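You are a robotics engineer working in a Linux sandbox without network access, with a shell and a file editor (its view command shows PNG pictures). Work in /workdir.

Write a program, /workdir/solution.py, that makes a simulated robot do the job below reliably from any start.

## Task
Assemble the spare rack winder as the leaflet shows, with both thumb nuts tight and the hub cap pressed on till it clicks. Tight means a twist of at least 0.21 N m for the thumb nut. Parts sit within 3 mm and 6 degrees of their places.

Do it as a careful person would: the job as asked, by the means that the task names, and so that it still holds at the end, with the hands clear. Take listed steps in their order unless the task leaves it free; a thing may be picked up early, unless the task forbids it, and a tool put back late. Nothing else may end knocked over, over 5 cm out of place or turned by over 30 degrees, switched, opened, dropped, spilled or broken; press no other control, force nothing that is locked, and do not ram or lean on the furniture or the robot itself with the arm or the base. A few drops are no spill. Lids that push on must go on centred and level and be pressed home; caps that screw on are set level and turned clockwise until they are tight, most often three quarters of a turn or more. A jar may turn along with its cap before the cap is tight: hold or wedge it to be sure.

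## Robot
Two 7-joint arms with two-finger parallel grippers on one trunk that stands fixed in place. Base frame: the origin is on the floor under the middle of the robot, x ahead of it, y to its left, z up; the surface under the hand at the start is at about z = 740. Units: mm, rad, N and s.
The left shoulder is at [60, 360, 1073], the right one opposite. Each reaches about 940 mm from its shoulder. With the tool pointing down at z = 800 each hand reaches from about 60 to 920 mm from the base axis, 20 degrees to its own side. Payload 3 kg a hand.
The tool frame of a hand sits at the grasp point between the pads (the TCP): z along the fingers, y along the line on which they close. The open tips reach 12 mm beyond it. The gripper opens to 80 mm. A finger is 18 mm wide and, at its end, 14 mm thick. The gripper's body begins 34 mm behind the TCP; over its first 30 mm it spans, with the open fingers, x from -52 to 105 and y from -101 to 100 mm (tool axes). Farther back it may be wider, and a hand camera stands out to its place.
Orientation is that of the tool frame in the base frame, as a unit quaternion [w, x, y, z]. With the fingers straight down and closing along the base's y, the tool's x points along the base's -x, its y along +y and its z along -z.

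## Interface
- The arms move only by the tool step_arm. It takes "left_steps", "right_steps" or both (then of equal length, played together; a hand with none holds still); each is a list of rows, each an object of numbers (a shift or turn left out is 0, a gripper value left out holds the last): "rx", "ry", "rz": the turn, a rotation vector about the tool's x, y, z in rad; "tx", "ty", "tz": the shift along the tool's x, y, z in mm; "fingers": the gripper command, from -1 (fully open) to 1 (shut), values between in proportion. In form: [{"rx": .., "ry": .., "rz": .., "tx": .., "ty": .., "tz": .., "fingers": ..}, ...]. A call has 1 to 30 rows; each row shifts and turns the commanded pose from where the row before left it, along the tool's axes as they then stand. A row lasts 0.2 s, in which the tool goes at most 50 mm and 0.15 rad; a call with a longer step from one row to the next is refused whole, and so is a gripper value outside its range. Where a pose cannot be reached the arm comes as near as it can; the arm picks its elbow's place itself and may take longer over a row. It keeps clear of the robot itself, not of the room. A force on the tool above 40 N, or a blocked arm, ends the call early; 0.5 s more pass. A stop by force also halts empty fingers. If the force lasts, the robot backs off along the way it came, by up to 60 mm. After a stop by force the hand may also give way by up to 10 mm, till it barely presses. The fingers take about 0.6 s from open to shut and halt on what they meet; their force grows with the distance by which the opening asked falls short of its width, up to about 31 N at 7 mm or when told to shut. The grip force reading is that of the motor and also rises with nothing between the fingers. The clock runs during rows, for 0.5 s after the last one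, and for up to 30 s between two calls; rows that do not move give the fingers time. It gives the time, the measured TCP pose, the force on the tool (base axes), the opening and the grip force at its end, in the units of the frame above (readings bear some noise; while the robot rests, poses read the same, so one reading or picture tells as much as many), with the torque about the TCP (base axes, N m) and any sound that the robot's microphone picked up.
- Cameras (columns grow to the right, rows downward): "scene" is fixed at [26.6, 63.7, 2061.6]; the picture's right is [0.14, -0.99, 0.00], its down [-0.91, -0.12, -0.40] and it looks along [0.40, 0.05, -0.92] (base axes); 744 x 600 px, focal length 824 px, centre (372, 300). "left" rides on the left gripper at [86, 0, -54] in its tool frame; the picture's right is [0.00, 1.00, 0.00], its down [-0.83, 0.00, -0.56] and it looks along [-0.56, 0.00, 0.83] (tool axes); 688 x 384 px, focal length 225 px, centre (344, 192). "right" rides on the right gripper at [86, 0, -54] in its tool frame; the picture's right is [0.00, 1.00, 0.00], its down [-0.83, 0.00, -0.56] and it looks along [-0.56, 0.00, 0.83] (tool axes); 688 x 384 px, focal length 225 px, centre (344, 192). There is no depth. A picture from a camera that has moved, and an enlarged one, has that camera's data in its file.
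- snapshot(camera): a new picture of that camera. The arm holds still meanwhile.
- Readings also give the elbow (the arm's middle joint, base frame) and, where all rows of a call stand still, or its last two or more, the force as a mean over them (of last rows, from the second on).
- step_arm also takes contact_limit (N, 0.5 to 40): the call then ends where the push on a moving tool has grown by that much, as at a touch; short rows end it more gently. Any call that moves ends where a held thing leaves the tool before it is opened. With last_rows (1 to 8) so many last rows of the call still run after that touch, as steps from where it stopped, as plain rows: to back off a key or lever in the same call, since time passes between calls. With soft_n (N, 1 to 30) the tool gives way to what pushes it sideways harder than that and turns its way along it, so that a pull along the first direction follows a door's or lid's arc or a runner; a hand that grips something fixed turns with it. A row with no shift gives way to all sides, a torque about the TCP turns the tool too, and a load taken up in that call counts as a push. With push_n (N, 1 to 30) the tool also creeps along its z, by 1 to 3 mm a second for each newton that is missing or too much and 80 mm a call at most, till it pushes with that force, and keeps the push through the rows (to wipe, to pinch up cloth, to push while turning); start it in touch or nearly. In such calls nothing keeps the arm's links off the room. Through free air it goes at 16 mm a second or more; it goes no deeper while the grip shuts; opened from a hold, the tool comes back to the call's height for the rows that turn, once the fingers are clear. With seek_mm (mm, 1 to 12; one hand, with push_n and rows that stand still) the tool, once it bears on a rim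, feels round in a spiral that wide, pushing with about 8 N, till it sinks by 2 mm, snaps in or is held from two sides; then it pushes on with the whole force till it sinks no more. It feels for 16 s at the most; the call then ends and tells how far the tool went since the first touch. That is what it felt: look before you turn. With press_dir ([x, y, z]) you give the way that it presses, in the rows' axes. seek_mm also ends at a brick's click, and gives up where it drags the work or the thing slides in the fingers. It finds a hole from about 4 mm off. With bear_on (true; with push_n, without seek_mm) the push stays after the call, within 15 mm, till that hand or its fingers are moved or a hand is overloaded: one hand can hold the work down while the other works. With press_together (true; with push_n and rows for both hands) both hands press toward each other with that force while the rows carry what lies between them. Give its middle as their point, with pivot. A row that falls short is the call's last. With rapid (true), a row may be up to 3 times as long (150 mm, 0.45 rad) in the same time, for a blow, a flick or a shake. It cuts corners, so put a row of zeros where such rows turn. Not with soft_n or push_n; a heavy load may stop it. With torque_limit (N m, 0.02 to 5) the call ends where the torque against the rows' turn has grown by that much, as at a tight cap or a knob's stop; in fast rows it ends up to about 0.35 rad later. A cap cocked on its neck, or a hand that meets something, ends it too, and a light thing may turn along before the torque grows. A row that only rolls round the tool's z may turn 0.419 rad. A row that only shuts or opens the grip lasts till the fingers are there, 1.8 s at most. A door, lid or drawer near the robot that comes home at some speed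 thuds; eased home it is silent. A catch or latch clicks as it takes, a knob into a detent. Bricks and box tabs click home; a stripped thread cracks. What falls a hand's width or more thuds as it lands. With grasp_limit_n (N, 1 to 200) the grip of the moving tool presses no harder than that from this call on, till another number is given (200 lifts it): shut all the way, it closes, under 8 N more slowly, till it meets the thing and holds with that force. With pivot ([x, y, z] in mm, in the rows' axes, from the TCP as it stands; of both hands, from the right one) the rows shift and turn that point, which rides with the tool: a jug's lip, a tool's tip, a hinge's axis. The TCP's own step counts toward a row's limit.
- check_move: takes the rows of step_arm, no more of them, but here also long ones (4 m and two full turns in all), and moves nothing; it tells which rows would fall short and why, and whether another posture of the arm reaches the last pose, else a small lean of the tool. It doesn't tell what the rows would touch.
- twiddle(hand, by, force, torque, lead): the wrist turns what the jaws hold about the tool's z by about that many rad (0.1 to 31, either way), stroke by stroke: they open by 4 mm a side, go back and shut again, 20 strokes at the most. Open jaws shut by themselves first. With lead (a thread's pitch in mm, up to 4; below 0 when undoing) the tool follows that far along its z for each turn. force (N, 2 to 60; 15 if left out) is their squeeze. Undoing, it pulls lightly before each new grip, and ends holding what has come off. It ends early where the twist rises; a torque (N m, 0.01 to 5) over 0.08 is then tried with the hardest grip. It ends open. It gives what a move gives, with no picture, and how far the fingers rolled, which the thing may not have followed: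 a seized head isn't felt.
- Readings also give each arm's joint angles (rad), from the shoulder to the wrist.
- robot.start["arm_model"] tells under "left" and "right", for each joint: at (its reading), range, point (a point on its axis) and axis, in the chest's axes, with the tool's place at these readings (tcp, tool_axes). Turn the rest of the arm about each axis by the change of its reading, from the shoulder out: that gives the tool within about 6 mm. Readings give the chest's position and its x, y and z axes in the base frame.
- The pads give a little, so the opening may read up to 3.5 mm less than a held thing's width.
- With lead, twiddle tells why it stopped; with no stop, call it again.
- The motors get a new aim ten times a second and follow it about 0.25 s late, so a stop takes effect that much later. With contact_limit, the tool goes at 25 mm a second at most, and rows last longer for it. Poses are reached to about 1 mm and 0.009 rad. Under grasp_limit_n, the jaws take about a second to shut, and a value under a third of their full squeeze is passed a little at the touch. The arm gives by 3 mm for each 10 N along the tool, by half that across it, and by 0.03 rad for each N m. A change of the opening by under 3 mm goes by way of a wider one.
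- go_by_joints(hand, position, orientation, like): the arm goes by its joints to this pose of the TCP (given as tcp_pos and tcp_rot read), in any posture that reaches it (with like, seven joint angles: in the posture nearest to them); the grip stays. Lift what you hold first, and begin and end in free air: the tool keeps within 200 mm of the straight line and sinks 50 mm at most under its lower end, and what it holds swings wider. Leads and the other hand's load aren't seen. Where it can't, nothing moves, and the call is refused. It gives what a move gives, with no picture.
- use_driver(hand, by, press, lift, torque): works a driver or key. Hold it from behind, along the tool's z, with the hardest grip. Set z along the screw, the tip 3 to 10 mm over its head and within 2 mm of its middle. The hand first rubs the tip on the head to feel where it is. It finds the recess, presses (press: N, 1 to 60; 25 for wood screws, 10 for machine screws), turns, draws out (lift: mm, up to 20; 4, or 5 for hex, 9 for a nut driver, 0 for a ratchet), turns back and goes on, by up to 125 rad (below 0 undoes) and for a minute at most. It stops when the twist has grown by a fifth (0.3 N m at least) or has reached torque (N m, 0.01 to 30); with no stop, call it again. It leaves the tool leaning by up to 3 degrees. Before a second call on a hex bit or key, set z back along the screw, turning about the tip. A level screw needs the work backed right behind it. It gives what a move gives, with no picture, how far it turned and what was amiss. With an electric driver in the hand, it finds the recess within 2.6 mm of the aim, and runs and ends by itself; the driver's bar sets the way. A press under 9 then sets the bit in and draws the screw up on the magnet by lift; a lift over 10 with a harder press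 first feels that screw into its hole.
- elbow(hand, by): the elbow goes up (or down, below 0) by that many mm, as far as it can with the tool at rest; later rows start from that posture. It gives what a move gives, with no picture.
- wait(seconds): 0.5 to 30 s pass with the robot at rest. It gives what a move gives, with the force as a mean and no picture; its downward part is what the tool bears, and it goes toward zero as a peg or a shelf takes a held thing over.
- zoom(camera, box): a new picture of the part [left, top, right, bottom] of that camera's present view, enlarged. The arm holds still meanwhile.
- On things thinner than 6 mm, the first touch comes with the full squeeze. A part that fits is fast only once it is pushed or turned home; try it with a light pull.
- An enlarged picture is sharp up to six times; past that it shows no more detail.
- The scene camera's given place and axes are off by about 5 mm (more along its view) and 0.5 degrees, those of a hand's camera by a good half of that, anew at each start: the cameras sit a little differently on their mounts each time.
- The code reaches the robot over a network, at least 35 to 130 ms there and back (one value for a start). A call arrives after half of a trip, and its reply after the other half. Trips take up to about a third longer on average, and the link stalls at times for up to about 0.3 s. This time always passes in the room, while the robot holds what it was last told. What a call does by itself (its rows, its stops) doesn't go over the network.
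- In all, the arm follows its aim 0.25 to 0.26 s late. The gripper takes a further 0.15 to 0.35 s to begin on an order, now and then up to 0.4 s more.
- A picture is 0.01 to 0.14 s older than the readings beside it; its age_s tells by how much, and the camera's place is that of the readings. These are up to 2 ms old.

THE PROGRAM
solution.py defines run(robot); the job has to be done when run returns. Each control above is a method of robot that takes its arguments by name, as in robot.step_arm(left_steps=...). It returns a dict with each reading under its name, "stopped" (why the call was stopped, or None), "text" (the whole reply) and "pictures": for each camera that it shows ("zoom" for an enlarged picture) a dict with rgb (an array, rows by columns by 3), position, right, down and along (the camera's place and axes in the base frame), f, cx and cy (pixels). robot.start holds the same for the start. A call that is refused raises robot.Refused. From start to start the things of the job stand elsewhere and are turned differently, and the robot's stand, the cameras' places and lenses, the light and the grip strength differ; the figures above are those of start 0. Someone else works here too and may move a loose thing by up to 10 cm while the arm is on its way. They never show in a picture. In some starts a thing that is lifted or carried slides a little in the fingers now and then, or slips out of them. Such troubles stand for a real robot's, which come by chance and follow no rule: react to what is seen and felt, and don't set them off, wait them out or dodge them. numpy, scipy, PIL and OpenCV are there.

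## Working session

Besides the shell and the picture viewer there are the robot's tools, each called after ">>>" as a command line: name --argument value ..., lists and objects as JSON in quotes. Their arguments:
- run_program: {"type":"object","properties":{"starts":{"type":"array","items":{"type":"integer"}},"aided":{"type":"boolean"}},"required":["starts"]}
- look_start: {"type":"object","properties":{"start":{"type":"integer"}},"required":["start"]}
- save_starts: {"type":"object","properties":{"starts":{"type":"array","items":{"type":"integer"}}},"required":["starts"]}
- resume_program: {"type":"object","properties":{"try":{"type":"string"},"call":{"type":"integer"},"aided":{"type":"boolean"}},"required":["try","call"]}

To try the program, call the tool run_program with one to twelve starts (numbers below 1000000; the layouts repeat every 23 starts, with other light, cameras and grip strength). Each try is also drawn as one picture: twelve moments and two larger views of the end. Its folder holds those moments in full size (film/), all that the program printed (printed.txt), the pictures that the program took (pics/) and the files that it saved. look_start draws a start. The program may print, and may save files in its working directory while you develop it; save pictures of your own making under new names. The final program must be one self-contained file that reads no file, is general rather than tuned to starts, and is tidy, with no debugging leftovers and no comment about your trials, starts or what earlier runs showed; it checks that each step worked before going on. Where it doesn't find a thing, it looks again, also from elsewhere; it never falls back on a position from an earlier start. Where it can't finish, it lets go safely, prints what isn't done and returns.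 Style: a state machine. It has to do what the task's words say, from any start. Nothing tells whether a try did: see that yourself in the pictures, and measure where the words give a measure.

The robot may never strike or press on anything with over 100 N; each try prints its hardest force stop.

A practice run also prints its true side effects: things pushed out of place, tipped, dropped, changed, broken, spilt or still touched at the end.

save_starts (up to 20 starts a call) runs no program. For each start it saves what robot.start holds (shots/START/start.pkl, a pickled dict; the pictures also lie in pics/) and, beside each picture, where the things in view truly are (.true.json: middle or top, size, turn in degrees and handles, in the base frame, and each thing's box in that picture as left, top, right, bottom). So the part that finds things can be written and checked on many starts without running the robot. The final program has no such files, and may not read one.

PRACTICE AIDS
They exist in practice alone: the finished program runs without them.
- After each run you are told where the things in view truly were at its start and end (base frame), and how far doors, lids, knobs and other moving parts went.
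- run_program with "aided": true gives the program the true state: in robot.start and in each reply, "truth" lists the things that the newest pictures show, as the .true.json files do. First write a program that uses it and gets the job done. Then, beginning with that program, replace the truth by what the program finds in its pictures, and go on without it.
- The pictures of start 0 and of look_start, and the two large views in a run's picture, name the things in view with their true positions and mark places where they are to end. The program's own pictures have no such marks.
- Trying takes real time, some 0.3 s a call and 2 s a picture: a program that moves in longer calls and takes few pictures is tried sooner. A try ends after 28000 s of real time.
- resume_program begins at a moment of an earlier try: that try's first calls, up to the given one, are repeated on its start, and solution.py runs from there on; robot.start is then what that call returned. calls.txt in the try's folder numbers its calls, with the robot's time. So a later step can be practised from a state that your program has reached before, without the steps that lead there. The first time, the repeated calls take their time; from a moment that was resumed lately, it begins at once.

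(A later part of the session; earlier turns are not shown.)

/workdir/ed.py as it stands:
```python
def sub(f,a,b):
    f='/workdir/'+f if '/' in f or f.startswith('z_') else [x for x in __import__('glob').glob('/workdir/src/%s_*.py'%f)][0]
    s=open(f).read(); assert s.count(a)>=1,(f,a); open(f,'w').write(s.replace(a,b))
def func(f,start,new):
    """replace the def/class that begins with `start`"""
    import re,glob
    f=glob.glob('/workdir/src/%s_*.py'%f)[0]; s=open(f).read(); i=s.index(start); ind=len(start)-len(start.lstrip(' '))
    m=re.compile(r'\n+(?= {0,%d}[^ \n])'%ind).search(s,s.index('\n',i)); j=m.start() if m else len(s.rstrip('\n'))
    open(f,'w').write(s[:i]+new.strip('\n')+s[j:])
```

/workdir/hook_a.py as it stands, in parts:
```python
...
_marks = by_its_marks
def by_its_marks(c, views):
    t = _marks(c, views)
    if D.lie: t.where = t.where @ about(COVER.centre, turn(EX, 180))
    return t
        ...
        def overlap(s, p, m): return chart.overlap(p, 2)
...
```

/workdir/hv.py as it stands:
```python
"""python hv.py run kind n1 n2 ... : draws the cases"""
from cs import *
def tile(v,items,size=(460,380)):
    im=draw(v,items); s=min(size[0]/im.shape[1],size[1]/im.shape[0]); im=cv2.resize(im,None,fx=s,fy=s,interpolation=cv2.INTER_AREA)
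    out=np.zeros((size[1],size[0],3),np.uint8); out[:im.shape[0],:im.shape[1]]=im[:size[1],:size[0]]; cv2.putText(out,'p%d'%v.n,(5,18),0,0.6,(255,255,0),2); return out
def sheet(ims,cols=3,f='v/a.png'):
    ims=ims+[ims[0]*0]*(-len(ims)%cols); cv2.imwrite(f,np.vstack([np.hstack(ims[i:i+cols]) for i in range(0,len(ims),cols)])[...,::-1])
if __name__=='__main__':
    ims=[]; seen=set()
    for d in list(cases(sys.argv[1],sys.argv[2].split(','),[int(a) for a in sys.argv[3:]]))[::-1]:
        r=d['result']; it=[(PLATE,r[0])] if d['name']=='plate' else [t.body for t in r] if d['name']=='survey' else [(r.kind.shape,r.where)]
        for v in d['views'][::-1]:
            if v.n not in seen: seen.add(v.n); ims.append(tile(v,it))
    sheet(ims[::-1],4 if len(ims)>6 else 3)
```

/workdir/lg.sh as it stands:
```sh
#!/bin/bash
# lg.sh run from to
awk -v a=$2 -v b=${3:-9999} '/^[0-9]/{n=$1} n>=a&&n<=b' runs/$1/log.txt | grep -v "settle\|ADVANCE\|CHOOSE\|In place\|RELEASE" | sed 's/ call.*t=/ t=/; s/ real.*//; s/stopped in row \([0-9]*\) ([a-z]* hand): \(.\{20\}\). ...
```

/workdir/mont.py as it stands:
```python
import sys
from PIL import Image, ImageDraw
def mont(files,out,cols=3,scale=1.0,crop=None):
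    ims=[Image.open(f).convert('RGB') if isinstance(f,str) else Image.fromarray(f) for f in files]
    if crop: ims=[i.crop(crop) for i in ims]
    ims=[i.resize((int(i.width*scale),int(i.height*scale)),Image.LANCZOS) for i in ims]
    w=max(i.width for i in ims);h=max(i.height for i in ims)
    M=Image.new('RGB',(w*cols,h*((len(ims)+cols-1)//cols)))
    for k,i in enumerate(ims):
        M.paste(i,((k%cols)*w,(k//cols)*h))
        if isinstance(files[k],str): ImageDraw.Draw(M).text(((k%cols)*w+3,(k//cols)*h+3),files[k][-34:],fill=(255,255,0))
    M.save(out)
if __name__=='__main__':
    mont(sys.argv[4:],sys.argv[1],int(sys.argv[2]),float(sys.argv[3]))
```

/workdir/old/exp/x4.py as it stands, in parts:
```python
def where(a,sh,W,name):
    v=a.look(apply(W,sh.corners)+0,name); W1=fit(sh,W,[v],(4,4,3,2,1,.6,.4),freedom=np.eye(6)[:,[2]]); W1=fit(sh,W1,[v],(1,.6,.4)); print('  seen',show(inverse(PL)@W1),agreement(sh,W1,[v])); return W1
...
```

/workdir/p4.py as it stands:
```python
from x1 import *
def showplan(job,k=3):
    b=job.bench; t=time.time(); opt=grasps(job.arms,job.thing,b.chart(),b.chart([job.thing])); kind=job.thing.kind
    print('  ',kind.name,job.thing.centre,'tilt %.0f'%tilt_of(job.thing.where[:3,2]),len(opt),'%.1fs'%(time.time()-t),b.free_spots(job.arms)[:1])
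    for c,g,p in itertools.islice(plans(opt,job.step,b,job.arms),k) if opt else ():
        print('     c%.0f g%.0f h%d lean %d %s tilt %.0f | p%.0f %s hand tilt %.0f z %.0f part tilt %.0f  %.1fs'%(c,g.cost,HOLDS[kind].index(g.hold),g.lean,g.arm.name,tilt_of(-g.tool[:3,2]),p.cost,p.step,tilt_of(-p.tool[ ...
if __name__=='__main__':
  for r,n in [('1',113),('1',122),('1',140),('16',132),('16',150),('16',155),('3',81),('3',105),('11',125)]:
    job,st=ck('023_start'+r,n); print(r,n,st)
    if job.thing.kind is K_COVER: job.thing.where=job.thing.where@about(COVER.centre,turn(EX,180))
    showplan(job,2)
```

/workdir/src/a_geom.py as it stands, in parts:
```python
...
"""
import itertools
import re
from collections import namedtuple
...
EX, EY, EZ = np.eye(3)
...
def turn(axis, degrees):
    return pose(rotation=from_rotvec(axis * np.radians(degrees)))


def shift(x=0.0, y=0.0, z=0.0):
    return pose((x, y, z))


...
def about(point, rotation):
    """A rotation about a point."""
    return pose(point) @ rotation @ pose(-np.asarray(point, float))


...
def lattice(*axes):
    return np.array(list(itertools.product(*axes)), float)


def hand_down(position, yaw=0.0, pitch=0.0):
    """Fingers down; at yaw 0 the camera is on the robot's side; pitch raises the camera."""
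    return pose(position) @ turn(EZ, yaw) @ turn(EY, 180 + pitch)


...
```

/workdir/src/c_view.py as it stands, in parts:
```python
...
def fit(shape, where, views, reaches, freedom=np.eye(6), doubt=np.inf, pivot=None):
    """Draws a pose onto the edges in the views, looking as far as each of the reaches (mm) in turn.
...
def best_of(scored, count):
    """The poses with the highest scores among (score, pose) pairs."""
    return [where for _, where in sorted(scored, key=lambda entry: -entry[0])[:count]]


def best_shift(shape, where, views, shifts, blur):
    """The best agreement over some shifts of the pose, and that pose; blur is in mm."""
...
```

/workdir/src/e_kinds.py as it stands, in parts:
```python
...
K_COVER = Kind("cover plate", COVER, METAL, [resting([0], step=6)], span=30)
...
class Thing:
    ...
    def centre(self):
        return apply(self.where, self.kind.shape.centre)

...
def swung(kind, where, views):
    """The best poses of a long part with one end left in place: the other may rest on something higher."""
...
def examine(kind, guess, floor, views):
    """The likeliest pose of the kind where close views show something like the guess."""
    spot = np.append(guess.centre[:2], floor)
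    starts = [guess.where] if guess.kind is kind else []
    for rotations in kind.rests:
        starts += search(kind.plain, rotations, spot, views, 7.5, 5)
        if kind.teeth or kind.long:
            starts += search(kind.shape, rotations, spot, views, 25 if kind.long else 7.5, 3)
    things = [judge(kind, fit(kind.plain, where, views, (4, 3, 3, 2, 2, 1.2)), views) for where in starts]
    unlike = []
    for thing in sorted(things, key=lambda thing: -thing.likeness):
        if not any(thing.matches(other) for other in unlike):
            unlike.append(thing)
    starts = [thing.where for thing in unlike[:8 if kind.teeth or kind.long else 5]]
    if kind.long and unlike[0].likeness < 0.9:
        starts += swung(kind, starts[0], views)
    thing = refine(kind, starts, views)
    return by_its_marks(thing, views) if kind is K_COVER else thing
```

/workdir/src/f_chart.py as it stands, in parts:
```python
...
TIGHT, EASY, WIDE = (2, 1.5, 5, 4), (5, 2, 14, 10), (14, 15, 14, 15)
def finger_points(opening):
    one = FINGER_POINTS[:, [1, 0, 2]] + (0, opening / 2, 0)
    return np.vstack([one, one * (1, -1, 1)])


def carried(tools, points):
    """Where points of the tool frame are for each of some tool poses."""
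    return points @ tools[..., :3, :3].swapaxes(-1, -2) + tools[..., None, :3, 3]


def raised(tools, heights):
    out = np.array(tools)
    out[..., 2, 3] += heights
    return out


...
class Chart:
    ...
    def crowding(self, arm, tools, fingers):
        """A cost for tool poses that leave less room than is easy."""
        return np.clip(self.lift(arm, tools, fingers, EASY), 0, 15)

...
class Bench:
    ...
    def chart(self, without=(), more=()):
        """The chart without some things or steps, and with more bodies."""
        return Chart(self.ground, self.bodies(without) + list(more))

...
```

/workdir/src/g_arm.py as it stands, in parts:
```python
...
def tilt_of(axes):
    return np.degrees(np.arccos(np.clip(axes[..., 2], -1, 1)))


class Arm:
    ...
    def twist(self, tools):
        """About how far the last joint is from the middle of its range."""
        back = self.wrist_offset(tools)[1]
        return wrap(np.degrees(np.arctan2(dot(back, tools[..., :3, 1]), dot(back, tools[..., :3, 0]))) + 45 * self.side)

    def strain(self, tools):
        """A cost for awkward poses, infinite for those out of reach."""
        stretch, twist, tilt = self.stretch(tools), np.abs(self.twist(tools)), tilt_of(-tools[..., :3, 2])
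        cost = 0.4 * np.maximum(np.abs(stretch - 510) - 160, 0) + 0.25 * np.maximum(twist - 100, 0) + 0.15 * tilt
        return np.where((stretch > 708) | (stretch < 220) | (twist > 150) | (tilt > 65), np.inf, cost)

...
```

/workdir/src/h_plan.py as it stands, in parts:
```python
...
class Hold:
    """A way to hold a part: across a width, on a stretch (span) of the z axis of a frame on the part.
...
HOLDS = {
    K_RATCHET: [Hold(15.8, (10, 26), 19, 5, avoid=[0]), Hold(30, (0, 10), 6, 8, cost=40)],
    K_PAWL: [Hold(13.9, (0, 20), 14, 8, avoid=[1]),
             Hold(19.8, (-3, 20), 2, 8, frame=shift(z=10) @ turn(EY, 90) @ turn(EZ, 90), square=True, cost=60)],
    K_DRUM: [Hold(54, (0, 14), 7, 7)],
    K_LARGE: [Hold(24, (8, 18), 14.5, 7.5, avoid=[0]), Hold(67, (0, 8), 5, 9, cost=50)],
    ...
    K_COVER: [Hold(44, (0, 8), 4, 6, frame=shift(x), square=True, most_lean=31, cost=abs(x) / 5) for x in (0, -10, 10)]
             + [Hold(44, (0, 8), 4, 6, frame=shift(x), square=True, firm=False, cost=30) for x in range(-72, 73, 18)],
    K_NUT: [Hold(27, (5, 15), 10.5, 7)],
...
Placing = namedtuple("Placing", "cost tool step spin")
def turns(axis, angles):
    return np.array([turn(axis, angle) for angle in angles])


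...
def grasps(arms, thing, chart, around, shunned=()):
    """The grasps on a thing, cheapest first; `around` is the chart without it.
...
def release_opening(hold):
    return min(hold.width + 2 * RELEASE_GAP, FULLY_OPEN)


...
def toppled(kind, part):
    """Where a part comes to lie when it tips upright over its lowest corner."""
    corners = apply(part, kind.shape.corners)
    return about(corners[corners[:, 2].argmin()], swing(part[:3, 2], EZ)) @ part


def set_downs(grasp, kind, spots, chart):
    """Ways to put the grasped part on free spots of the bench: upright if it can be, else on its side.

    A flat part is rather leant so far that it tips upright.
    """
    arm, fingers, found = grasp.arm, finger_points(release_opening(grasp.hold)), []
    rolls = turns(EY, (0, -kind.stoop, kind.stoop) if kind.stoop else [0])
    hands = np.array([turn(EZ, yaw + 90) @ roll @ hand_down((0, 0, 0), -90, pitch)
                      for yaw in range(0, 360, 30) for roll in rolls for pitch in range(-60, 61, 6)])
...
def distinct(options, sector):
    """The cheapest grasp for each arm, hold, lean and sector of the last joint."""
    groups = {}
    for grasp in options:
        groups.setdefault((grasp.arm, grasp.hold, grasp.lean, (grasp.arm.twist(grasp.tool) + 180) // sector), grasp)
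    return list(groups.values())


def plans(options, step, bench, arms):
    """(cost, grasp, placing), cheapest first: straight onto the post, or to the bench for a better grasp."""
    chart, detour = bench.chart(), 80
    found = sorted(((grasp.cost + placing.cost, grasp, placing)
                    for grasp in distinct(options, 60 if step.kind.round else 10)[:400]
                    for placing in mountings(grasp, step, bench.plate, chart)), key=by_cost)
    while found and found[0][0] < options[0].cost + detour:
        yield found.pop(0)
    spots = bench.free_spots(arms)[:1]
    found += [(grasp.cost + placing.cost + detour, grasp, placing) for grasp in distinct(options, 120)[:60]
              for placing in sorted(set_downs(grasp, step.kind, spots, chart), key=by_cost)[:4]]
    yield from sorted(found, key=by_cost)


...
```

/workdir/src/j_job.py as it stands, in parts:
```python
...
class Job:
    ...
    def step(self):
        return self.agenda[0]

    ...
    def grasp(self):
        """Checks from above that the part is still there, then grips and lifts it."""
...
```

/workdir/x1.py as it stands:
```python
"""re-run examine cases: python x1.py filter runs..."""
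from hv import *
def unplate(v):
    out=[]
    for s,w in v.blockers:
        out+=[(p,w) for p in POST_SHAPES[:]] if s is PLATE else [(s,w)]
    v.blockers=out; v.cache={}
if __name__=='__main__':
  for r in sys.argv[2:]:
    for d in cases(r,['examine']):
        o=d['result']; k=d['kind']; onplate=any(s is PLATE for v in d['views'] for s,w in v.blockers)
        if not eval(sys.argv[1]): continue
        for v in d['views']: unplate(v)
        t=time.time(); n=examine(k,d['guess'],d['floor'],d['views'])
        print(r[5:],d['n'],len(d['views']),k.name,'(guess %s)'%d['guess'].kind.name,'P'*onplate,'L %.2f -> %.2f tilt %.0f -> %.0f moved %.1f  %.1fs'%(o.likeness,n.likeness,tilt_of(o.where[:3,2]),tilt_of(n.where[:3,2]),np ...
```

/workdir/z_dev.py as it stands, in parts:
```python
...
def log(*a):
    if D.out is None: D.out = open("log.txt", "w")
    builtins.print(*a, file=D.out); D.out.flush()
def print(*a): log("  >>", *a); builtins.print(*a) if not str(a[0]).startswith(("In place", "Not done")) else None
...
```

View /workdir/v/a.png

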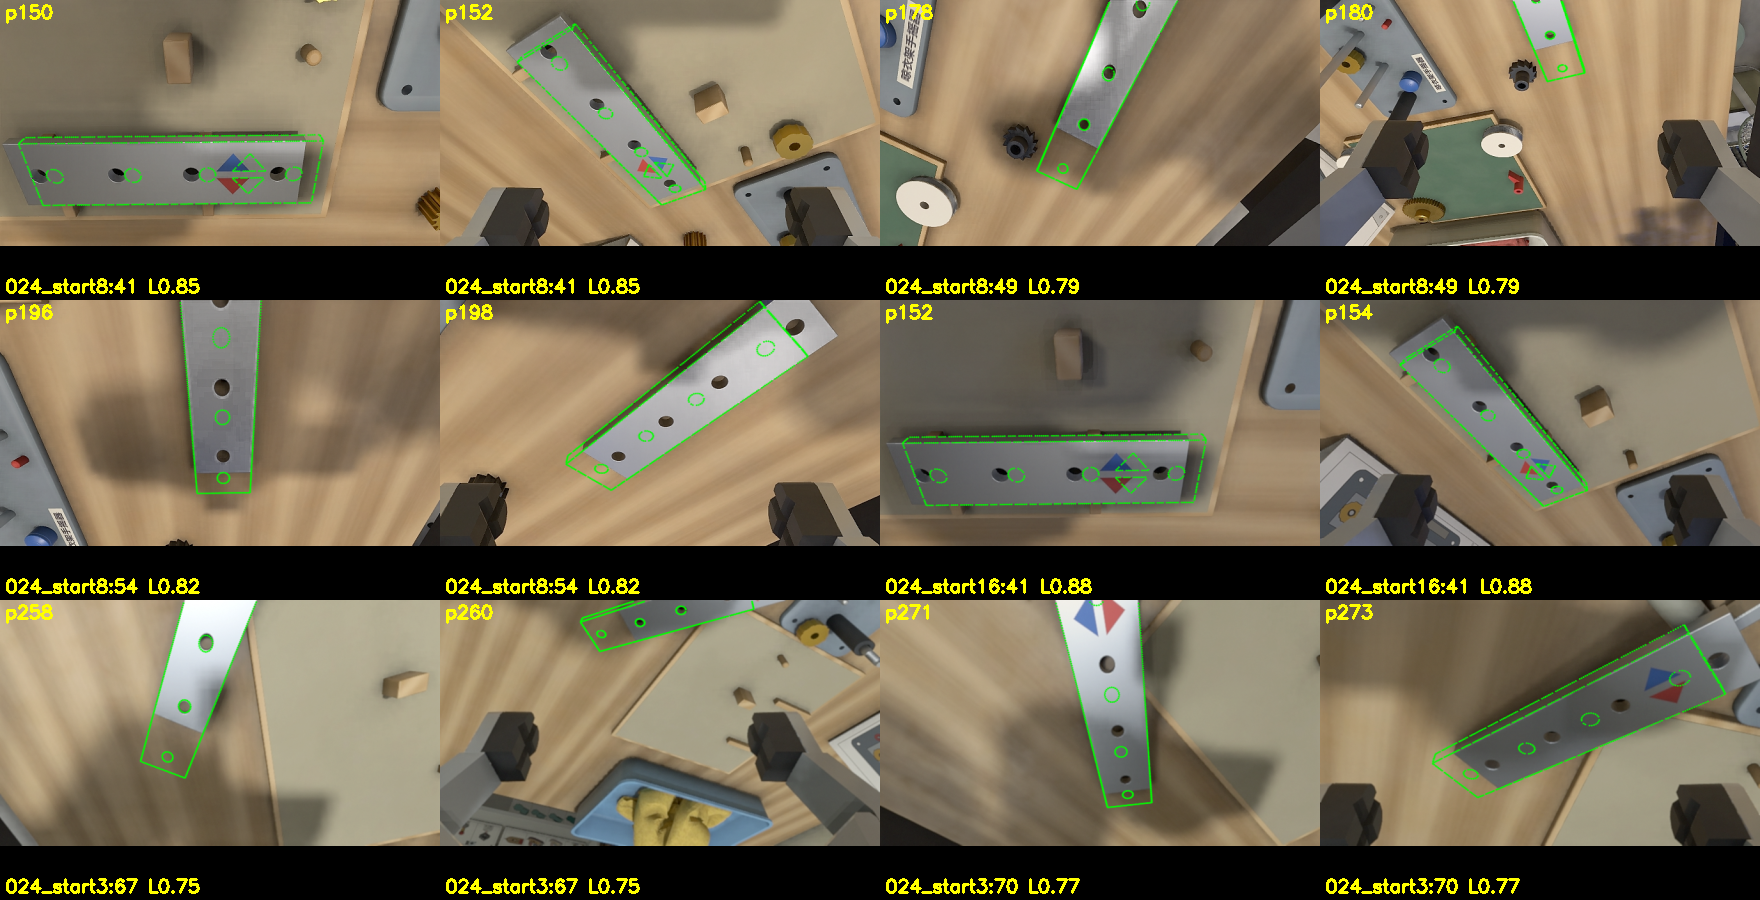

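```bash
cd /workdir && export OMP_NUM_THREADS=1 && cp -r src old/src_024 && cat ed.py && python - <<'E'
from ed import *
sub('e','''def by_its_marks(''','''def slid(kind, where, views):
    """The best poses of a long part moved along itself, either way round: its long edges match anywhere."""
    starts = [where @ shift(x) @ about(kind.shape.centre, turn(EZ, a)) for x in range(-60, 61, 3) for a in (0, 180)]
    scored = [best_shift(kind.shape, start, views, lattice(*[(-1.5, 0, 1.5)] * 3), 1) for start in starts]
    return [fit(kind.plain, start, views, (3, 2, 2, 1.2)) for start in best_of(scored, 4)]


def by_its_marks(''')
sub('e','''    if kind.long and unlike[0].likeness < 0.9:
        starts += swung(kind, starts[0], views)
''','''    if kind is K_COVER:
        starts += slid(kind, starts[0], views)
    if kind.long and unlike[0].likeness < 0.9:
        starts += swung(kind, starts[0], views)
''')
E
cat dev.py; python x1.py "k is K_COVER" runs/024_start8 runs/024_start16 runs/024_start3 runs/024_start1 2>&1 | head -70
```

```text
def sub(f,a,b):
    f='/workdir/'+f if '/' in f or f.startswith('z_') else [x for x in __import__('glob').glob('/workdir/src/%s_*.py'%f)][0]
    s=open(f).read(); assert s.count(a)>=1,(f,a); open(f,'w').write(s.replace(a,b))
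def func(f,start,new):
    """replace the def/class that begins with `start`"""
    import re,glob
    f=glob.glob('/workdir/src/%s_*.py'%f)[0]; s=open(f).read(); i=s.index(start); ind=len(start)-len(start.lstrip(' '))
    m=re.compile(r'\n+(?= {0,%d}[^ \n])'%ind).search(s,s.index('\n',i)); j=m.start() if m else len(s.rstrip('\n'))
    open(f,'w').write(s[:i]+new.strip('\n')+s[j:])
import glob,pickle,sys,time
for f in sorted(glob.glob('/workdir/src/[a-y]_*.py')): exec(compile(open(f).read(),f,'exec'))
from mont import mont
from PIL import Image
import ds
np.set_printoptions(precision=2,suppress=True,linewidth=200)
def draw(view,items,up=1,color=(0,255,0)):
    im=cv2.resize(np.clip(255*(view.rgb/255.)**0.75,0,255).astype(np.uint8),None,fx=up,fy=up,interpolation=cv2.INTER_CUBIC)
    for shape,where in items:
        _,uv,n,w=trace(shape,where,view)
        for p in uv*up-0.5: cv2.circle(im,(int(round(p[0]*16)),int(round(p[1]*16))),12,color,-1,cv2.LINE_AA,4)
    return im
def pk(name,cams,run='006_start0'):
    d=pickle.load(open(f'/workdir/runs/{run}/my_{name}.pkl','rb'))
    return d
def geofit(build,params,free,poses,views,reaches,cams=(),posefree=None,verbose=True):
    """views: list of (pose index, View). Joint fit of shape params, poses and camera errors."""
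    params=dict(params); poses=list(poses)
    for reach in reaches:
        sh=build(**params); d=[]
        for k in free:
            s2=build(**{**params,k:params[k]+0.003})
            d.append((s2.points-sh.points)/0.003 if s2.points.shape==sh.points.shape else np.zeros_like(sh.points))
        n=len(free)+6*len(poses)+6*len(cams); H=np.eye(n)*0.05; g=np.zeros(n); res=[]
        for i,v in views:
            W=poses[i]; pts,push,mis,w=edge_equations(sh,W,v,reach)
            idx,_=sh.visible(apply(inverse(W),v.eye)); idx=idx[v.shows(apply(W,sh.points[idx]))]
            J=np.zeros((len(pts),n))
            for k in range(len(free)): J[:,k]=((d[k][idx]@W[:3,:3].T)*push).sum(1)
            o=len(free)+6*i; J[:,o:o+6]=np.hstack([push,np.cross(pts-W[:3,3],push)/30])*(1 if posefree is None else np.array(posefree))
            if v.camera in cams:
                o=len(free)+6*len(poses)+6*cams.index(v.camera); R=v.pose[:3,:3]
                J[:,o:o+6]=-np.hstack([push@R,np.cross(pts-v.eye,push)@R/200])
            H+=J.T@(J*w[:,None]); g+=J.T@(w*mis); res.append(np.sqrt((w*mis**2).sum()/w.sum()))
        x=np.linalg.solve(H,g)
        for k,name in enumerate(free): params[name]+=x[k]
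        for i in range(len(poses)):
            o=len(free)+6*i; poses[i]=moved(poses[i],x[o:o+6]/[1,1,1,30,30,30],poses[i][:3,3])
        for i,c in enumerate(cams):
            o=len(free)+6*len(poses)+6*i; c.mount=c.mount@pose(x[o:o+3],from_rotvec(x[o+3:o+6]/200))
    if verbose:
        print({k:round(float(v),2) for k,v in params.items()},'rms',np.array(res))
        for W in poses: print(' pose',W[:3,3],np.degrees(to_rotvec(W)))
        for c in cams: print(' cam',c.mount[:3,3],np.degrees(to_rotvec(inverse(MOUNT)@c.mount)))
    return params,poses

MOUNT=pose((86,0,-54),Rotation.from_matrix(np.array([[0,1,0],[-.8262,0,-.5634],[-.5634,0,.8262]]).T).as_matrix())
def tcp(st,h):
    q=list(st[h+'_tcp_rot']); return pose(st[h+'_tcp_pos'],Rotation.from_quat(q[1:]+q[:1]).as_matrix())
def newcam(m=None):
    c=Camera.__new__(Camera); c.mount=MOUNT.copy() if m is None else m; c.f=224.9; c.middle=np.array([344.,192]); c.wood=None; return c
def handof(d): return min(('left','right'),key=lambda h:np.linalg.norm((tcp(d['state'],h)@MOUNT)[:3,3]-d['position']))
def mkview(d,cams):
    h=handof(d); T=tcp(d['state'],h); v=View(d,cams[h],T); v.hand=h; v.opening=d['state'][h+'_opening']
    v.blockers=hand_parts(T,v.opening)
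    return v
def ortho(v,W,half,res,z=0,grid=5):
    xs=np.arange(-half[0],half[0],res)+res/2; ys=np.arange(half[1],-half[1],-res)-res/2
    X,Y=np.meshgrid(xs,ys); P=apply(W,np.stack([X,Y,0*X+z],-1))
    im=sample(v.rgb,v.project(P)); im=np.clip(255*(im/255.)**0.65,0,255).astype(np.uint8).copy()
    for g in np.arange(-200,201,grid):
        c=(255,255,0) if g==0 else (0,255,255)
        x=int((g+half[0])/res); y=int((half[1]-g)/res)
        if 0<=x<im.shape[1]: im[::4,x]=c
        if 0<=y<im.shape[0]: im[y,::4]=c
    return im

LC=np.array([(150,100,50),(200,200,140),(0,160,0),(255,200,0),(255,0,0),(0,0,255),(255,255,255),(0,220,220),(255,0,255),(0,0,0),(90,90,120)],np.uint8)
def load007(r):
    D=ds.load(r); C={h:newcam() for h in('left','right')}
    V={n:mkview(d,C) for n,d in D['pics'].items()}
    for h in C: C[h].learn_wood([v for n,v in V.items() if n.startswith('sv') and v.hand==h])
    return D,C,V
def bundle(items,cams,reaches):
    for reach in reaches:
        n=6*len(items)+6*len(cams); H=np.eye(n)*0.3; g=np.zeros(n)
        for i,(sh,W,V) in enumerate(items):
            H[6*i+2:6*i+5,6*i+2:6*i+5]+=np.eye(3)*1e4
            for v in V:
                pts,push,mis,w=edge_equations(sh,W,v,reach)
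                J=np.zeros((len(pts),n)); o=6*i; J[:,o:o+6]=np.hstack([push,np.cross(pts-W[:3,3],push)/30])
                o=6*len(items)+6*cams.index(v.camera); R=v.pose[:3,:3]
                J[:,o:o+6]=-np.hstack([push@R,np.cross(pts-v.eye,push)@R/200])
                H+=J.T@(J*w[:,None]); g+=J.T@(w*mis)
        x=np.linalg.solve(H,g)
        for i,it in enumerate(items): it[1]=moved(it[1],x[6*i:6*i+6]/[1,1,1,30,30,30],it[1][:3,3])
        for i,c in enumerate(cams):
            o=6*len(items)+6*i; c.mount=c.mount@pose(x[o:o+3],from_rotvec(x[o+3:o+6]/200))
def calibrated(r):
    import os
    D,C,V=load007(r); f=r.replace('data.pkl','mounts.pkl')
    if not os.path.exists(f):
        PX,PY=D['plate']; vs=[v for n,v in V.items() if n.startswith(('sv','plate'))]
        it=[[PLATE,shift(PX,PY,740)@turn(EZ,-90),vs]]
        bundle(it,list(C.values()),(6,6,5,4,3,3,2,2,1.5,1,1,.7,.7))
        print(r,it[0][1][:3,3]-[PX,PY,740],heading(it[0][1][:3,0]),[(c.mount[:3,3],np.degrees(to_rotvec(c.mount@inverse(MOUNT)))) for c in C.values()],agreement(PLATE,it[0][1],vs))
        pickle.dump({h:C[h].mount for h in C},open(f,'wb'))
    for h,m in pickle.load(open(f,'rb')).items(): C[h].mount=m
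    return D,C,V
024_start8 39 2 cover plate (guess cover plate)  L 1.15 -> 1.15 tilt 1 -> 1 moved 0.0  5.8s
024_start8 41 2 cover plate (guess cover plate)  L 0.85 -> 1.15 tilt 1 -> 1 moved 9.6  6.6s
024_start8 44 2 cover plate (guess cover plate)  L 1.16 -> 1.16 tilt 180 -> 0 moved 0.0  5.7s
024_start8 49 2 cover plate (guess cover plate)  L 0.79 -> 1.24 tilt 178 -> 1 moved 47.0  5.1s
024_start8 54 2 cover plate (guess cover plate)  L 0.82 -> 1.22 tilt 180 -> 180 moved 18.7  6.2s
024_start8 57 2 cover plate (guess cover plate)  L 1.21 -> 1.21 tilt 180 -> 180 moved 0.0  5.0s
024_start8 62 2 cover plate (guess cover plate)  L 1.17 -> 1.17 tilt 180 -> 180 moved 0.0  4.9s
024_start8 67 2 cover plate (guess cover plate)  L 1.16 -> 1.16 tilt 180 -> 180 moved 0.0  4.4s
024_start8 72 2 cover plate (guess cover plate)  L 1.15 -> 1.15 tilt 180 -> 180 moved 0.0  4.6s
024_start8 77 2 cover plate (guess cover plate)  L 1.15 -> 1.15 tilt 180 -> 180 moved 0.0  3.9s
024_start8 82 2 cover plate (guess cover plate)  L 1.16 -> 1.16 tilt 180 -> 180 moved 0.0  4.6s
024_start8 87 2 cover plate (guess cover plate)  L 1.16 -> 1.16 tilt 180 -> 180 moved 0.0  3.4s
024_start8 94 2 cover plate (guess cover plate)  L 1.28 -> 1.28 tilt 180 -> 180 moved 0.0  4.8s
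024_start8 102 2 cover plate (guess cover plate)  L 1.21 -> 1.21 tilt 180 -> 180 moved 0.0  5.1s
024_start8 107 2 cover plate (guess cover plate)  L 1.15 -> 1.15 tilt 180 -> 180 moved 0.0  4.6s
024_start8 112 2 cover plate (guess cover plate)  L 1.13 -> 1.13 tilt 179 -> 179 moved 0.0  3.6s
024_start8 117 2 cover plate (guess cover plate)  L 1.13 -> 1.13 tilt 180 -> 180 moved 0.0  4.0s
024_start8 122 2 cover plate (guess cover plate)  L 1.12 -> 1.12 tilt 180 -> 180 moved 0.0  4.2s
024_start8 127 2 cover plate (guess cover plate)  L 1.13 -> 1.13 tilt 179 -> 179 moved 0.0  3.5s
024_start8 132 2 cover plate (guess cover plate)  L 1.13 -> 1.13 tilt 180 -> 180 moved 0.0  3.2s
024_start8 140 2 cover plate (guess cover plate)  L 1.17 -> 1.17 tilt 179 -> 179 moved 0.0  4.6s
024_start8 145 2 cover plate (guess cover plate)  L 1.27 -> 1.27 tilt 180 -> 180 moved 0.0  3.9s
024_start8 150 2 cover plate (guess cover plate)  L 1.29 -> 1.29 tilt 180 -> 180 moved 0.0  3.4s
024_start8 155 2 cover plate (guess cover plate)  L 1.29 -> 1.29 tilt 180 -> 180 moved 0.0  4.4s
024_start8 160 2 cover plate (guess cover plate)  L 1.28 -> 1.28 tilt 180 -> 180 moved 0.0  3.6s
024_start8 165 2 cover plate (guess cover plate)  L 1.28 -> 1.28 tilt 180 -> 180 moved 0.0  3.2s
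024_start8 170 2 cover plate (guess cover plate)  L 1.28 -> 1.28 tilt 180 -> 180 moved 0.0  3.0s
024_start8 175 2 cover plate (guess cover plate)  L 1.29 -> 1.29 tilt 180 -> 180 moved 0.0  3.0s
024_start8 180 2 cover plate (guess cover plate)  L 1.28 -> 1.28 tilt 180 -> 180 moved 0.0  3.7s
024_start8 185 2 cover plate (guess cover plate)  L 1.28 -> 1.28 tilt 180 -> 180 moved 0.0  3.6s
024_start16 39 2 cover plate (guess cover plate)  L 1.10 -> 1.10 tilt 0 -> 0 moved 0.0  3.7s
024_start16 41 2 cover plate (guess cover plate)  L 0.88 -> 1.16 tilt 1 -> 0 moved 9.5  4.2s
024_start3 39 2 cover plate (guess cover plate)  L 1.14 -> 1.14 tilt 0 -> 0 moved 0.0  3.6s
024_start3 41 2 cover plate (guess cover plate)  L 1.11 -> 1.11 tilt 168 -> 12 moved 0.0  3.6s
024_start3 44 2 cover plate (guess cover plate)  L 1.10 -> 1.10 tilt 167 -> 13 moved 0.0  3.5s
024_start3 47 2 cover plate (guess cover plate)  L 1.04 -> 1.04 tilt 166 -> 14 moved 0.0  4.0s
024_start3 50 2 cover plate (guess cover plate)  L 1.08 -> 1.08 tilt 167 -> 13 moved 0.0  3.6s
024_start3 53 2 cover plate (guess cover plate)  L 1.15 -> 1.15 tilt 166 -> 14 moved 0.0  4.1s
024_start3 56 2 cover plate (guess cover plate)  L 1.07 -> 1.07 tilt 165 -> 16 moved 0.0  4.0s
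024_start3 59 2 cover plate (guess cover plate)  L 1.06 -> 1.06 tilt 167 -> 13 moved 0.0  4.8s
024_start3 62 2 cover plate (guess cover plate)  L 1.07 -> 1.07 tilt 174 -> 6 moved 0.0  4.5s
024_start3 67 2 cover plate (guess cover plate)  L 0.57 -> 0.94 tilt 172 -> 7 moved 67.0  4.3s
024_start3 67 3 cover plate (guess cover plate)  L 0.75 -> 1.24 tilt 173 -> 7 moved 46.1  7.9s
024_start3 70 2 cover plate (guess cover plate)  L 0.69 -> 1.10 tilt 174 -> 6 moved 46.2  5.8s
024_start3 70 3 cover plate (guess cover plate)  L 0.77 -> 1.11 tilt 174 -> 6 moved 18.7  7.4s
024_start3 73 2 cover plate (guess cover plate)  L 1.17 -> 1.17 tilt 6 -> 6 moved 0.0  6.1s
024_start1 39 2 cover plate (guess cover plate)  L 1.11 -> 1.11 tilt 0 -> 0 moved 0.0  4.1s
024_start1 41 2 cover plate (guess cover plate)  L 0.82 -> 1.14 tilt 0 -> 0 moved 9.3  5.1s
024_start1 59 2 cover plate (guess cover plate)  L 1.12 -> 1.12 tilt 0 -> 0 moved 0.0  3.9s
024_start1 64 2 cover plate (guess cover plate)  L 1.11 -> 1.11 tilt 0 -> 0 moved 0.0  4.1s
024_start1 69 2 cover plate (guess cover plate)  L 1.10 -> 1.10 tilt 0 -> 0 moved 0.0  3.9s
024_start1 74 2 cover plate (guess cover plate)  L 1.11 -> 1.11 tilt 0 -> 0 moved 0.0  3.9s
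024_start1 79 2 cover plate (guess cover plate)  L 1.11 -> 1.11 tilt 0 -> 0 moved 0.0  4.2s
024_start1 84 2 cover plate (guess cover plate)  L 1.11 -> 1.11 tilt 0 -> 0 moved 0.0  3.9s
024_start1 89 2 cover plate (guess cover plate)  L 1.11 -> 1.11 tilt 0 -> 0 moved 0.0  4.3s
024_start1 94 2 cover plate (guess cover plate)  L 1.11 -> 1.11 tilt 0 -> 0 moved 0.0  3.8s
024_start1 99 2 cover plate (guess cover plate)  L 1.11 -> 1.11 tilt 0 -> 0 moved 0.0  3.7s
024_start1 104 2 cover plate (guess cover plate)  L 1.10 -> 1.10 tilt 0 -> 0 moved 0.0  4.3s
024_start1 109 2 cover plate (guess cover plate)  L 1.11 -> 1.11 tilt 0 -> 0 moved 0.0  4.2s
024_start1 114 2 cover plate (guess cover plate)  L 1.11 -> 1.11 tilt 0 -> 0 moved 0.0  4.1s
024_start1 119 2 cover plate (guess cover plate)  L 1.10 -> 1.10 tilt 0 -> 0 moved 0.0  3.8s
024_start1 124 2 cover plate (guess cover plate)  L 1.11 -> 1.11 tilt 0 -> 0 moved 0.0  4.4s
024_start1 129 2 cover plate (guess cover plate)  L 1.10 -> 1.10 tilt 0 -> 0 moved 0.0  3.5s
024_start1 134 2 cover plate (guess cover plate)  L 1.11 -> 1.11 tilt 0 -> 0 moved 0.0  3.4s
024_start1 139 2 cover plate (guess cover plate)  L 1.10 -> 1.10 tilt 0 -> 0 moved 0.0  3.9s
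024_start1 144 2 cover plate (guess cover plate)  L 1.10 -> 1.10 tilt 0 -> 0 moved 0.0  3.5s
024_start1 149 2 cover plate (guess cover plate)  L 1.11 -> 1.11 tilt 0 -> 0 moved 0.0  4.5s
024_start1 154 2 cover plate (guess cover plate)  L 1.11 -> 1.11 tilt 0 -> 0 moved 0.0  4.3s
024_start1 159 2 cover plate (guess cover plate)  L 1.11 -> 1.11 tilt 0 -> 0 moved 0.0  3.6s
024_start1 164 2 cover plate (guess cover plate)  L 1.11 -> 1.11 tilt 0 -> 0 moved 0.0  3.3s
```

```bash
cd /workdir && export OMP_NUM_THREADS=1 && W=170 ./lg.sh 024_start8 57 68; grep -h -A12 "INSERT \[cover" runs/022_start1*/log.txt | grep " at " | head -5;  grep -h -A6 "INSERT \[pawl" runs/022_start1*/log.txt | grep " at " | head -3; ls runs/024_start8 | grep ck0[56] | tr '\n' ' '
```

```text
57 INSPECT [cover plate on the sleeves] t=438
 examine p205 cover plate [431.6 -84.6 747.8] t180 y90.6 off 18.8 L1.21
58 PLAN [cover plate on the sleeves] t=444
 grasp right c49 lean180 op60 h5 [ 432. -121. 754.] tilt0 tw13 st369 
59 GRASP [cover plate on the sleeves] t=444
 loose p208 [0.1 0.4] L0.94
60 CARRY [cover plate on the sleeves] t=465
 held p213 d [ 0.1 -0.2 0.1] r [ 0.1 -0.1 0.1] L0.80 op43.6
 placing c201 [431. -96. 754.] tilt0 tw10 st382 part [431. -59. 748.] t180 y89.9
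61 SET_DOWN [cover plate on the sleeves] t=470
 held p216 d [ 0. -0. -0.1] r [-0.2 -0. 0. ] L0.81 op43.6
62 INSPECT [cover plate on the sleeves] t=475
 examine p223 cover plate [430.7 -59.3 747.8] t180 y90.1 off 0.6 L1.17
63 PLAN [cover plate on the sleeves] t=481
 grasp right c49 lean180 op60 h11 [431. 13. 754.] tilt0 tw-0 st450 
64 GRASP [cover plate on the sleeves] t=481
 loose p226 [0.2 0.3] L1.23
65 CARRY [cover plate on the sleeves] t=502
 held p231 d [-0.1 -0.4 0.4] r [ 0.2 -0.2 -0.3] L1.17 op43.7
 placing c201 [431. 12. 754.] tilt0 tw-0 st449 part [431. -59. 748.] t180 y90.2
66 SET_DOWN [cover plate on the sleeves] t=506
 held p234 d [ 0. 0. -0.1] r [-0.1 0. 0. ] L1.17 op43.7
 stop: r6 the force on the too [431.4 12.3 753.4] [1.1 0.7 0. ]
67 INSPECT [cover plate on the sleeves] t=512
 examine p241 cover plate [431.9 -58.8 747.6] t180 y90.3 off 0.3 L1.16
68 PLAN [cover plate on the sleeves] t=517
 grasp right c49 lean180 op60 h11 [432. 13. 754.] tilt0 tw0 st451 
    at [-0.7  0.8 82.1] t[ 0.2 -0.4] y0.1 F [-0.9 -0.1 -2.1]
    at [ 0.1 -0.  69. ] t[ 0.1 -0.4] y-0.0 F [-0.6  0.2 -1.5]
    at [ 0.  -0.5 80.2] t[-0.  0.] y0.2 F [ 0.7  1.1 -1.6]
    at [ 0.   0.  67.5] t[-0.  0.] y0.5 F [-0.6  0.2 -1.5]
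    at [-0.1 -0.3 80.3] t[ 0.3 -0.3] y0.2 F [-0.5  0.8 -1.1]
    at [ 50.  -29.9  10.4] t[-0.3 -0.4] y160.0 F [-0.4  0.4 -0.8]
    at [ 49.8 -30.   14.5] t[-0.1 -1.3] y159.8 F [ 0.3 -1.2 -0.5]
    at [ 49.9 -30.2  10.4] t[0.4 0.1] y159.8 F [ 0.3  0.6 -0.5]
ck050_180.bin ck051_181.bin ck052_187.bin ck054_194.bin ck055_198.bin ck056_199.bin ck057_201.bin ck058_205.bin ck059_206.bin ck060_212.bin ck062_219.bin ck063_223.bin ck064_224.bin ck065_230.bin ck067_237.bin ck068_241.bin ck069_242.bin 
```

```bash
cd /workdir && export OMP_NUM_THREADS=1 && cat > p6.py <<'E'
from p4 import *
for depth in (6,4,2,0):
    for h in HOLDS[K_COVER][3:]: h.depth=depth
    for r,n in [('8',58),('1',60),('0',None),('5',None)]:
        if n is None:
            n=[int(l.split()[0]) for l in open('runs/024_start%s/log.txt'%r) if ' PLAN [cover' in l][-3]
        job,st=ck('024_start'+r,n); print(depth,r,n,st)
        b=job.bench
        opt=grasps(job.arms,job.thing,b.chart(),b.chart([job.thing]))
        print('   leans',sorted(set(int(g.lean) for g in opt)))
        showplan(job,2)
E
python p6.py
```

```text
6 8 58 State.PLAN
   leans [-174, 174, 180]
   cover plate [431.66 -84.65 743.85] tilt 180 756 1.5s [array([431., 181., 740.])]
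     c330 g49 h5 lean 180 left tilt 0 | p201 None hand tilt 0 z 754 part tilt 180  6.6s
     c330 g49 h6 lean 180 left tilt 0 | p201 None hand tilt 0 z 754 part tilt 180  6.6s
6 1 60 State.PLAN
   leans [-12, -6, 0, 6, 12]
   cover plate [431.46 -38.07 744.22] tilt 0 480 0.4s [array([451., 121., 740.])]
     c100 g17 h0 lean 0 left tilt 0 | p3 None hand tilt 0 z 754 part tilt 0  7.4s
     c100 g17 h0 lean 0 right tilt 0 | p3 None hand tilt 0 z 754 part tilt 0  7.4s
6 0 177 State.PLAN
   leans [-174, -168, 168, 174, 180]
   cover plate [430.97 -59.32 744.69] tilt 180 1260 1.5s [array([ 431., -219.,  740.])]
     c331 g45 h11 lean 180 right tilt 0 | p205 None hand tilt 0 z 754 part tilt 180  8.9s
     c331 g45 h10 lean 180 right tilt 0 | p205 None hand tilt 0 z 754 part tilt 180  8.9s
6 5 175 State.PLAN
   leans [-174, -168, 168, 174, 180]
   cover plate [452.27 -39.23 744.33] tilt 180 1260 1.5s [array([431., 121., 740.])]
     c341 g48 h3 lean 180 right tilt 0 | p213 None hand tilt 6 z 770 part tilt 174  7.7s
     c341 g48 h4 lean 180 right tilt 0 | p213 None hand tilt 6 z 768 part tilt 174  7.7s
4 8 58 State.PLAN
   leans [-174, 174, 180]
   cover plate [431.66 -84.65 743.85] tilt 180 756 1.1s [array([431., 181., 740.])]
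     c332 g51 h5 lean 180 left tilt 0 | p201 None hand tilt 0 z 754 part tilt 180  5.7s
     c332 g51 h6 lean 180 left tilt 0 | p201 None hand tilt 0 z 754 part tilt 180  5.7s
4 1 60 State.PLAN
   leans [-12, -6, 0, 6, 12, 42]
   cover plate [431.46 -38.07 744.22] tilt 0 500 0.4s [array([451., 121., 740.])]
     c100 g17 h0 lean 0 left tilt 0 | p3 None hand tilt 0 z 754 part tilt 0  9.2s
     c100 g17 h0 lean 0 right tilt 0 | p3 None hand tilt 0 z 754 part tilt 0  9.2s
4 0 177 State.PLAN
   leans [-174, -168, -162, -144, -138, 162, 168, 174, 180]
   cover plate [430.97 -59.32 744.69] tilt 180 2082 1.6s [array([ 431., -219.,  740.])]
     c331 g46 h11 lean 180 right tilt 0 | p205 None hand tilt 0 z 754 part tilt 180  8.8s
     c331 g46 h10 lean 180 right tilt 0 | p205 None hand tilt 0 z 754 part tilt 180  8.8s
4 5 175 State.PLAN
   leans [-174, -168, -138, 168, 174, 180]
   cover plate [452.27 -39.23 744.33] tilt 180 1372 1.2s [array([431., 121., 740.])]
     c342 g49 h3 lean 180 right tilt 0 | p213 None hand tilt 6 z 770 part tilt 174  6.5s
     c342 g49 h4 lean 180 right tilt 0 | p213 None hand tilt 6 z 768 part tilt 174  6.5s
2 8 58 State.PLAN
   leans [-174, -144, -138, 174, 180]
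   cover plate [431.66 -84.65 743.85] tilt 180 1328 1.0s [array([431., 181., 740.])]
     c285 g64 h8 lean -144 left tilt 36 | p140 None hand tilt 60 z 808 part tilt 84  6.4s
     c285 g64 h7 lean -144 left tilt 36 | p140 None hand tilt 60 z 826 part tilt 84  6.4s
2 1 60 State.PLAN
   leans [-30, -12, -6, 0, 6, 12, 30, 36, 42]
   cover plate [431.46 -38.07 744.22] tilt 0 680 0.4s [array([451., 121., 740.])]
     c100 g17 h0 lean 0 left tilt 0 | p3 None hand tilt 0 z 754 part tilt 0  7.0s
     c100 g17 h0 lean 0 right tilt 0 | p3 None hand tilt 0 z 754 part tilt 0  7.0s
2 0 177 State.PLAN
   leans [-174, -168, -162, -156, -150, -144, -138, 150, 156, 162, 168, 174, 180]
   cover plate [430.97 -59.32 744.69] tilt 180 3328 1.4s [array([ 431., -219.,  740.])]
     c333 g48 h11 lean 180 right tilt 0 | p205 None hand tilt 0 z 754 part tilt 180  6.5s
     c333 g48 h10 lean 180 right tilt 0 | p205 None hand tilt 0 z 754 part tilt 180  6.5s
2 5 175 State.PLAN
   leans [-174, -168, -150, -144, -138, 150, 168, 174, 180]
   cover plate [452.27 -39.23 744.33] tilt 180 2288 1.0s [array([431., 121., 740.])]
     c344 g51 h3 lean 180 right tilt 0 | p213 None hand tilt 6 z 770 part tilt 174  6.2s
     c344 g51 h4 lean 180 right tilt 0 | p213 None hand tilt 6 z 768 part tilt 174  6.2s
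0 8 58 State.PLAN
   leans [-174, -150, -144, 150, 174, 180]
   cover plate [431.66 -84.65 743.85] tilt 180 1648 1.0s [array([431., 181., 740.])]
     c284 g64 h7 lean -144 left tilt 36 | p140 None hand tilt 60 z 825 part tilt 84  6.2s
     c284 g64 h6 lean -144 left tilt 36 | p140 None hand tilt 60 z 843 part tilt 84  6.2s
0 1 60 State.PLAN
   leans [-30, -24, -18, -12, -6, 0, 6, 12, 18, 24, 30, 36]
   cover plate [431.46 -38.07 744.22] tilt 0 952 0.4s [array([451., 121., 740.])]
     c100 g17 h0 lean 0 left tilt 0 | p3 None hand tilt 0 z 754 part tilt 0  6.8s
     c100 g17 h0 lean 0 right tilt 0 | p3 None hand tilt 0 z 754 part tilt 0  6.8s
0 0 177 State.PLAN
   leans [-174, -168, -162, -156, -150, -144, -138, 150, 156, 162, 168, 174, 180]
   cover plate [430.97 -59.32 744.69] tilt 180 3328 1.0s [array([ 431., -219.,  740.])]
     c333 g49 h11 lean 180 right tilt 0 | p205 None hand tilt 0 z 754 part tilt 180  6.0s
     c333 g49 h10 lean 180 right tilt 0 | p205 None hand tilt 0 z 754 part tilt 180  6.0s
0 5 175 State.PLAN
   leans [-174, -168, -162, -156, -150, -144, 150, 156, 162, 168, 174, 180]
   cover plate [452.27 -39.23 744.33] tilt 180 3328 1.0s [array([431., 121., 740.])]
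     c344 g51 h3 lean 180 right tilt 0 | p213 None hand tilt 6 z 770 part tilt 174  6.3s
     c344 g51 h4 lean 180 right tilt 0 | p213 None hand tilt 6 z 768 part tilt 174  6.3s
```

```bash
cd /workdir && export OMP_NUM_THREADS=1 && sed -n 1,20p src/a_geom.py && python - <<'E'
from ed import *
sub('h','''             + [Hold(44, (0, 8), 4, 6, frame=shift(x), square=True, firm=False, cost=30) for x in range(-72, 73, 18)],''',
'''             + [Hold(44, (0, 8), 4, 2, frame=shift(x), square=True, firm=False, cost=30) for x in range(-72, 73, 18)],''')
func('h','def set_downs(','''
@functools.cache
def attitudes(kind):
    """The ways that the hand may be turned to put a part on the bench."""
    rolls = turns(EY, (0, -kind.stoop, kind.stoop) if kind.stoop else [0])
    return np.array([turn(EZ, yaw + 90) @ roll @ hand_down((0, 0, 0), -90, pitch)
                     for yaw in range(0, 360, 30) for roll in rolls for pitch in range(-60, 61, 6)])


def unrest(grasp, kind):
    """For each attitude, a cost for how the part would lie: upright if it can be, else on its side.

    A flat part is rather leant so far that it tips upright.
    """
    hands = attitudes(kind)
    parts = hands @ grasp.held
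    tilt, askew = tilt_of(parts[:, :3, 2]), tilt_of((parts @ turn(EY, -kind.stoop))[:, :3, 2])
    if kind.reversible:
        askew = np.minimum(askew, 180 - askew)
    aside = np.abs(tilt - 90)
    if kind.flat:
        aside = np.where(tilt < (86 if kind.long else 103), np.abs(tilt - 45), 110 + 2 * (180 - tilt))
    return np.minimum(np.where(askew < 86, 2 * askew, np.inf), 90 + aside + 200 * np.abs(hands[:, 2, 1]))


def set_downs(grasp, kind, spots, chart):
    """Ways to put the grasped part on free spots of the bench."""
    arm, fingers, found = grasp.arm, finger_points(release_opening(grasp.hold)), []
    parts = attitudes(kind) @ grasp.held
    rests = np.array([toppled(kind, part) if kind.flat and 30 < tilt_of(part[:3, 2]) < 86 else part for part in parts])
    foot = carried(rests, kind.shape.centre[None])[:, 0]
    foot[:, 2] = carried(parts, kind.shape.corners)[..., 2].min(-1)
    for spot in spots:
        tools = attitudes(kind).copy()
        tools[:, :3, 3] = spot - foot
        blocked = chart.overlap(carried(rests, kind.shape.sample) + (spot - foot)[:, None], 14) > 1
        lift = np.maximum(chart.lift(arm, tools, fingers, TIGHT), 0) + 100 * blocked
        tools = raised(tools, lift)
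        cost = unrest(grasp, kind) + 5 * lift + arm.strain(tools) + chart.crowding(arm, tools, fingers)
        cost += 0.03 * np.abs(arm.twist(tools) - arm.twist(grasp.tool))
        found += [Placing(cost[k], tools[k], None, 0) for k in np.flatnonzero((cost < np.inf) & (lift < 15))]
    return found
''')
sub('h','''    found += [(grasp.cost + placing.cost + detour, grasp, placing) for grasp in distinct(options, 120)[:60]
''','''    promising = sorted(distinct(options, 120), key=lambda grasp: grasp.cost + unrest(grasp, step.kind).min())[:60]
    found += [(grasp.cost + placing.cost + detour, grasp, placing) for grasp in promising
''')
sub('a','import itertools\n','import functools\nimport itertools\n')
E
python --version; sed -i 's/for depth in (6,4,2,0)/for depth in (2,)/' p6.py; python p6.py
```

```text
"""Assembles the spare rack winder.

The hand cameras are calibrated on the wall plate and the bench is surveyed. Then a state machine (class Job)
takes the leaflet's steps in order: look closely, plan a grasp, pick, put on, and check by sight.
"""
import itertools
import re
from collections import namedtuple
from enum import Enum

import cv2
import numpy as np
from scipy import ndimage
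from scipy.linalg import block_diag
from scipy.spatial import ConvexHull
from scipy.spatial.transform import Rotation

# --------------------------------------------------------------------------
# Poses (4 x 4 matrices, mm; angles in degrees unless a rotation vector)
# --------------------------------------------------------------------------
Python 3.13.15
2 8 58 State.PLAN
   leans [-174, -144, -138, 174, 180]
   cover plate [431.66 -84.65 743.85] tilt 180 1328 1.7s [array([431., 181., 740.])]
     c277 g64 h11 lean -138 right tilt 42 | p133 None hand tilt 60 z 894 part tilt 78  7.5s
     c277 g64 h10 lean -138 right tilt 42 | p133 None hand tilt 60 z 876 part tilt 78  7.5s
2 1 60 State.PLAN
   leans [-30, -12, -6, 0, 6, 12, 30, 36, 42]
   cover plate [431.46 -38.07 744.22] tilt 0 680 0.6s [array([451., 121., 740.])]
     c100 g17 h0 lean 0 left tilt 0 | p3 None hand tilt 0 z 754 part tilt 0  6.9s
     c100 g17 h0 lean 0 right tilt 0 | p3 None hand tilt 0 z 754 part tilt 0  6.9s
2 0 177 State.PLAN
   leans [-174, -168, -162, -156, -150, -144, -138, 150, 156, 162, 168, 174, 180]
   cover plate [430.97 -59.32 744.69] tilt 180 3328 1.0s [array([ 431., -219.,  740.])]
     c273 g60 h4 lean -138 left tilt 42 | p134 None hand tilt 60 z 877 part tilt 78  5.2s
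     c273 g60 h5 lean -138 left tilt 42 | p134 None hand tilt 60 z 859 part tilt 78  5.2s
2 5 175 State.PLAN
   leans [-174, -168, -150, -144, -138, 150, 168, 174, 180]
   cover plate [452.27 -39.23 744.33] tilt 180 2288 1.1s [array([431., 121., 740.])]
     c344 g51 h3 lean 180 right tilt 0 | p213 None hand tilt 6 z 770 part tilt 174  5.4s
     c344 g51 h4 lean 180 right tilt 0 | p213 None hand tilt 6 z 768 part tilt 174  5.4s
```

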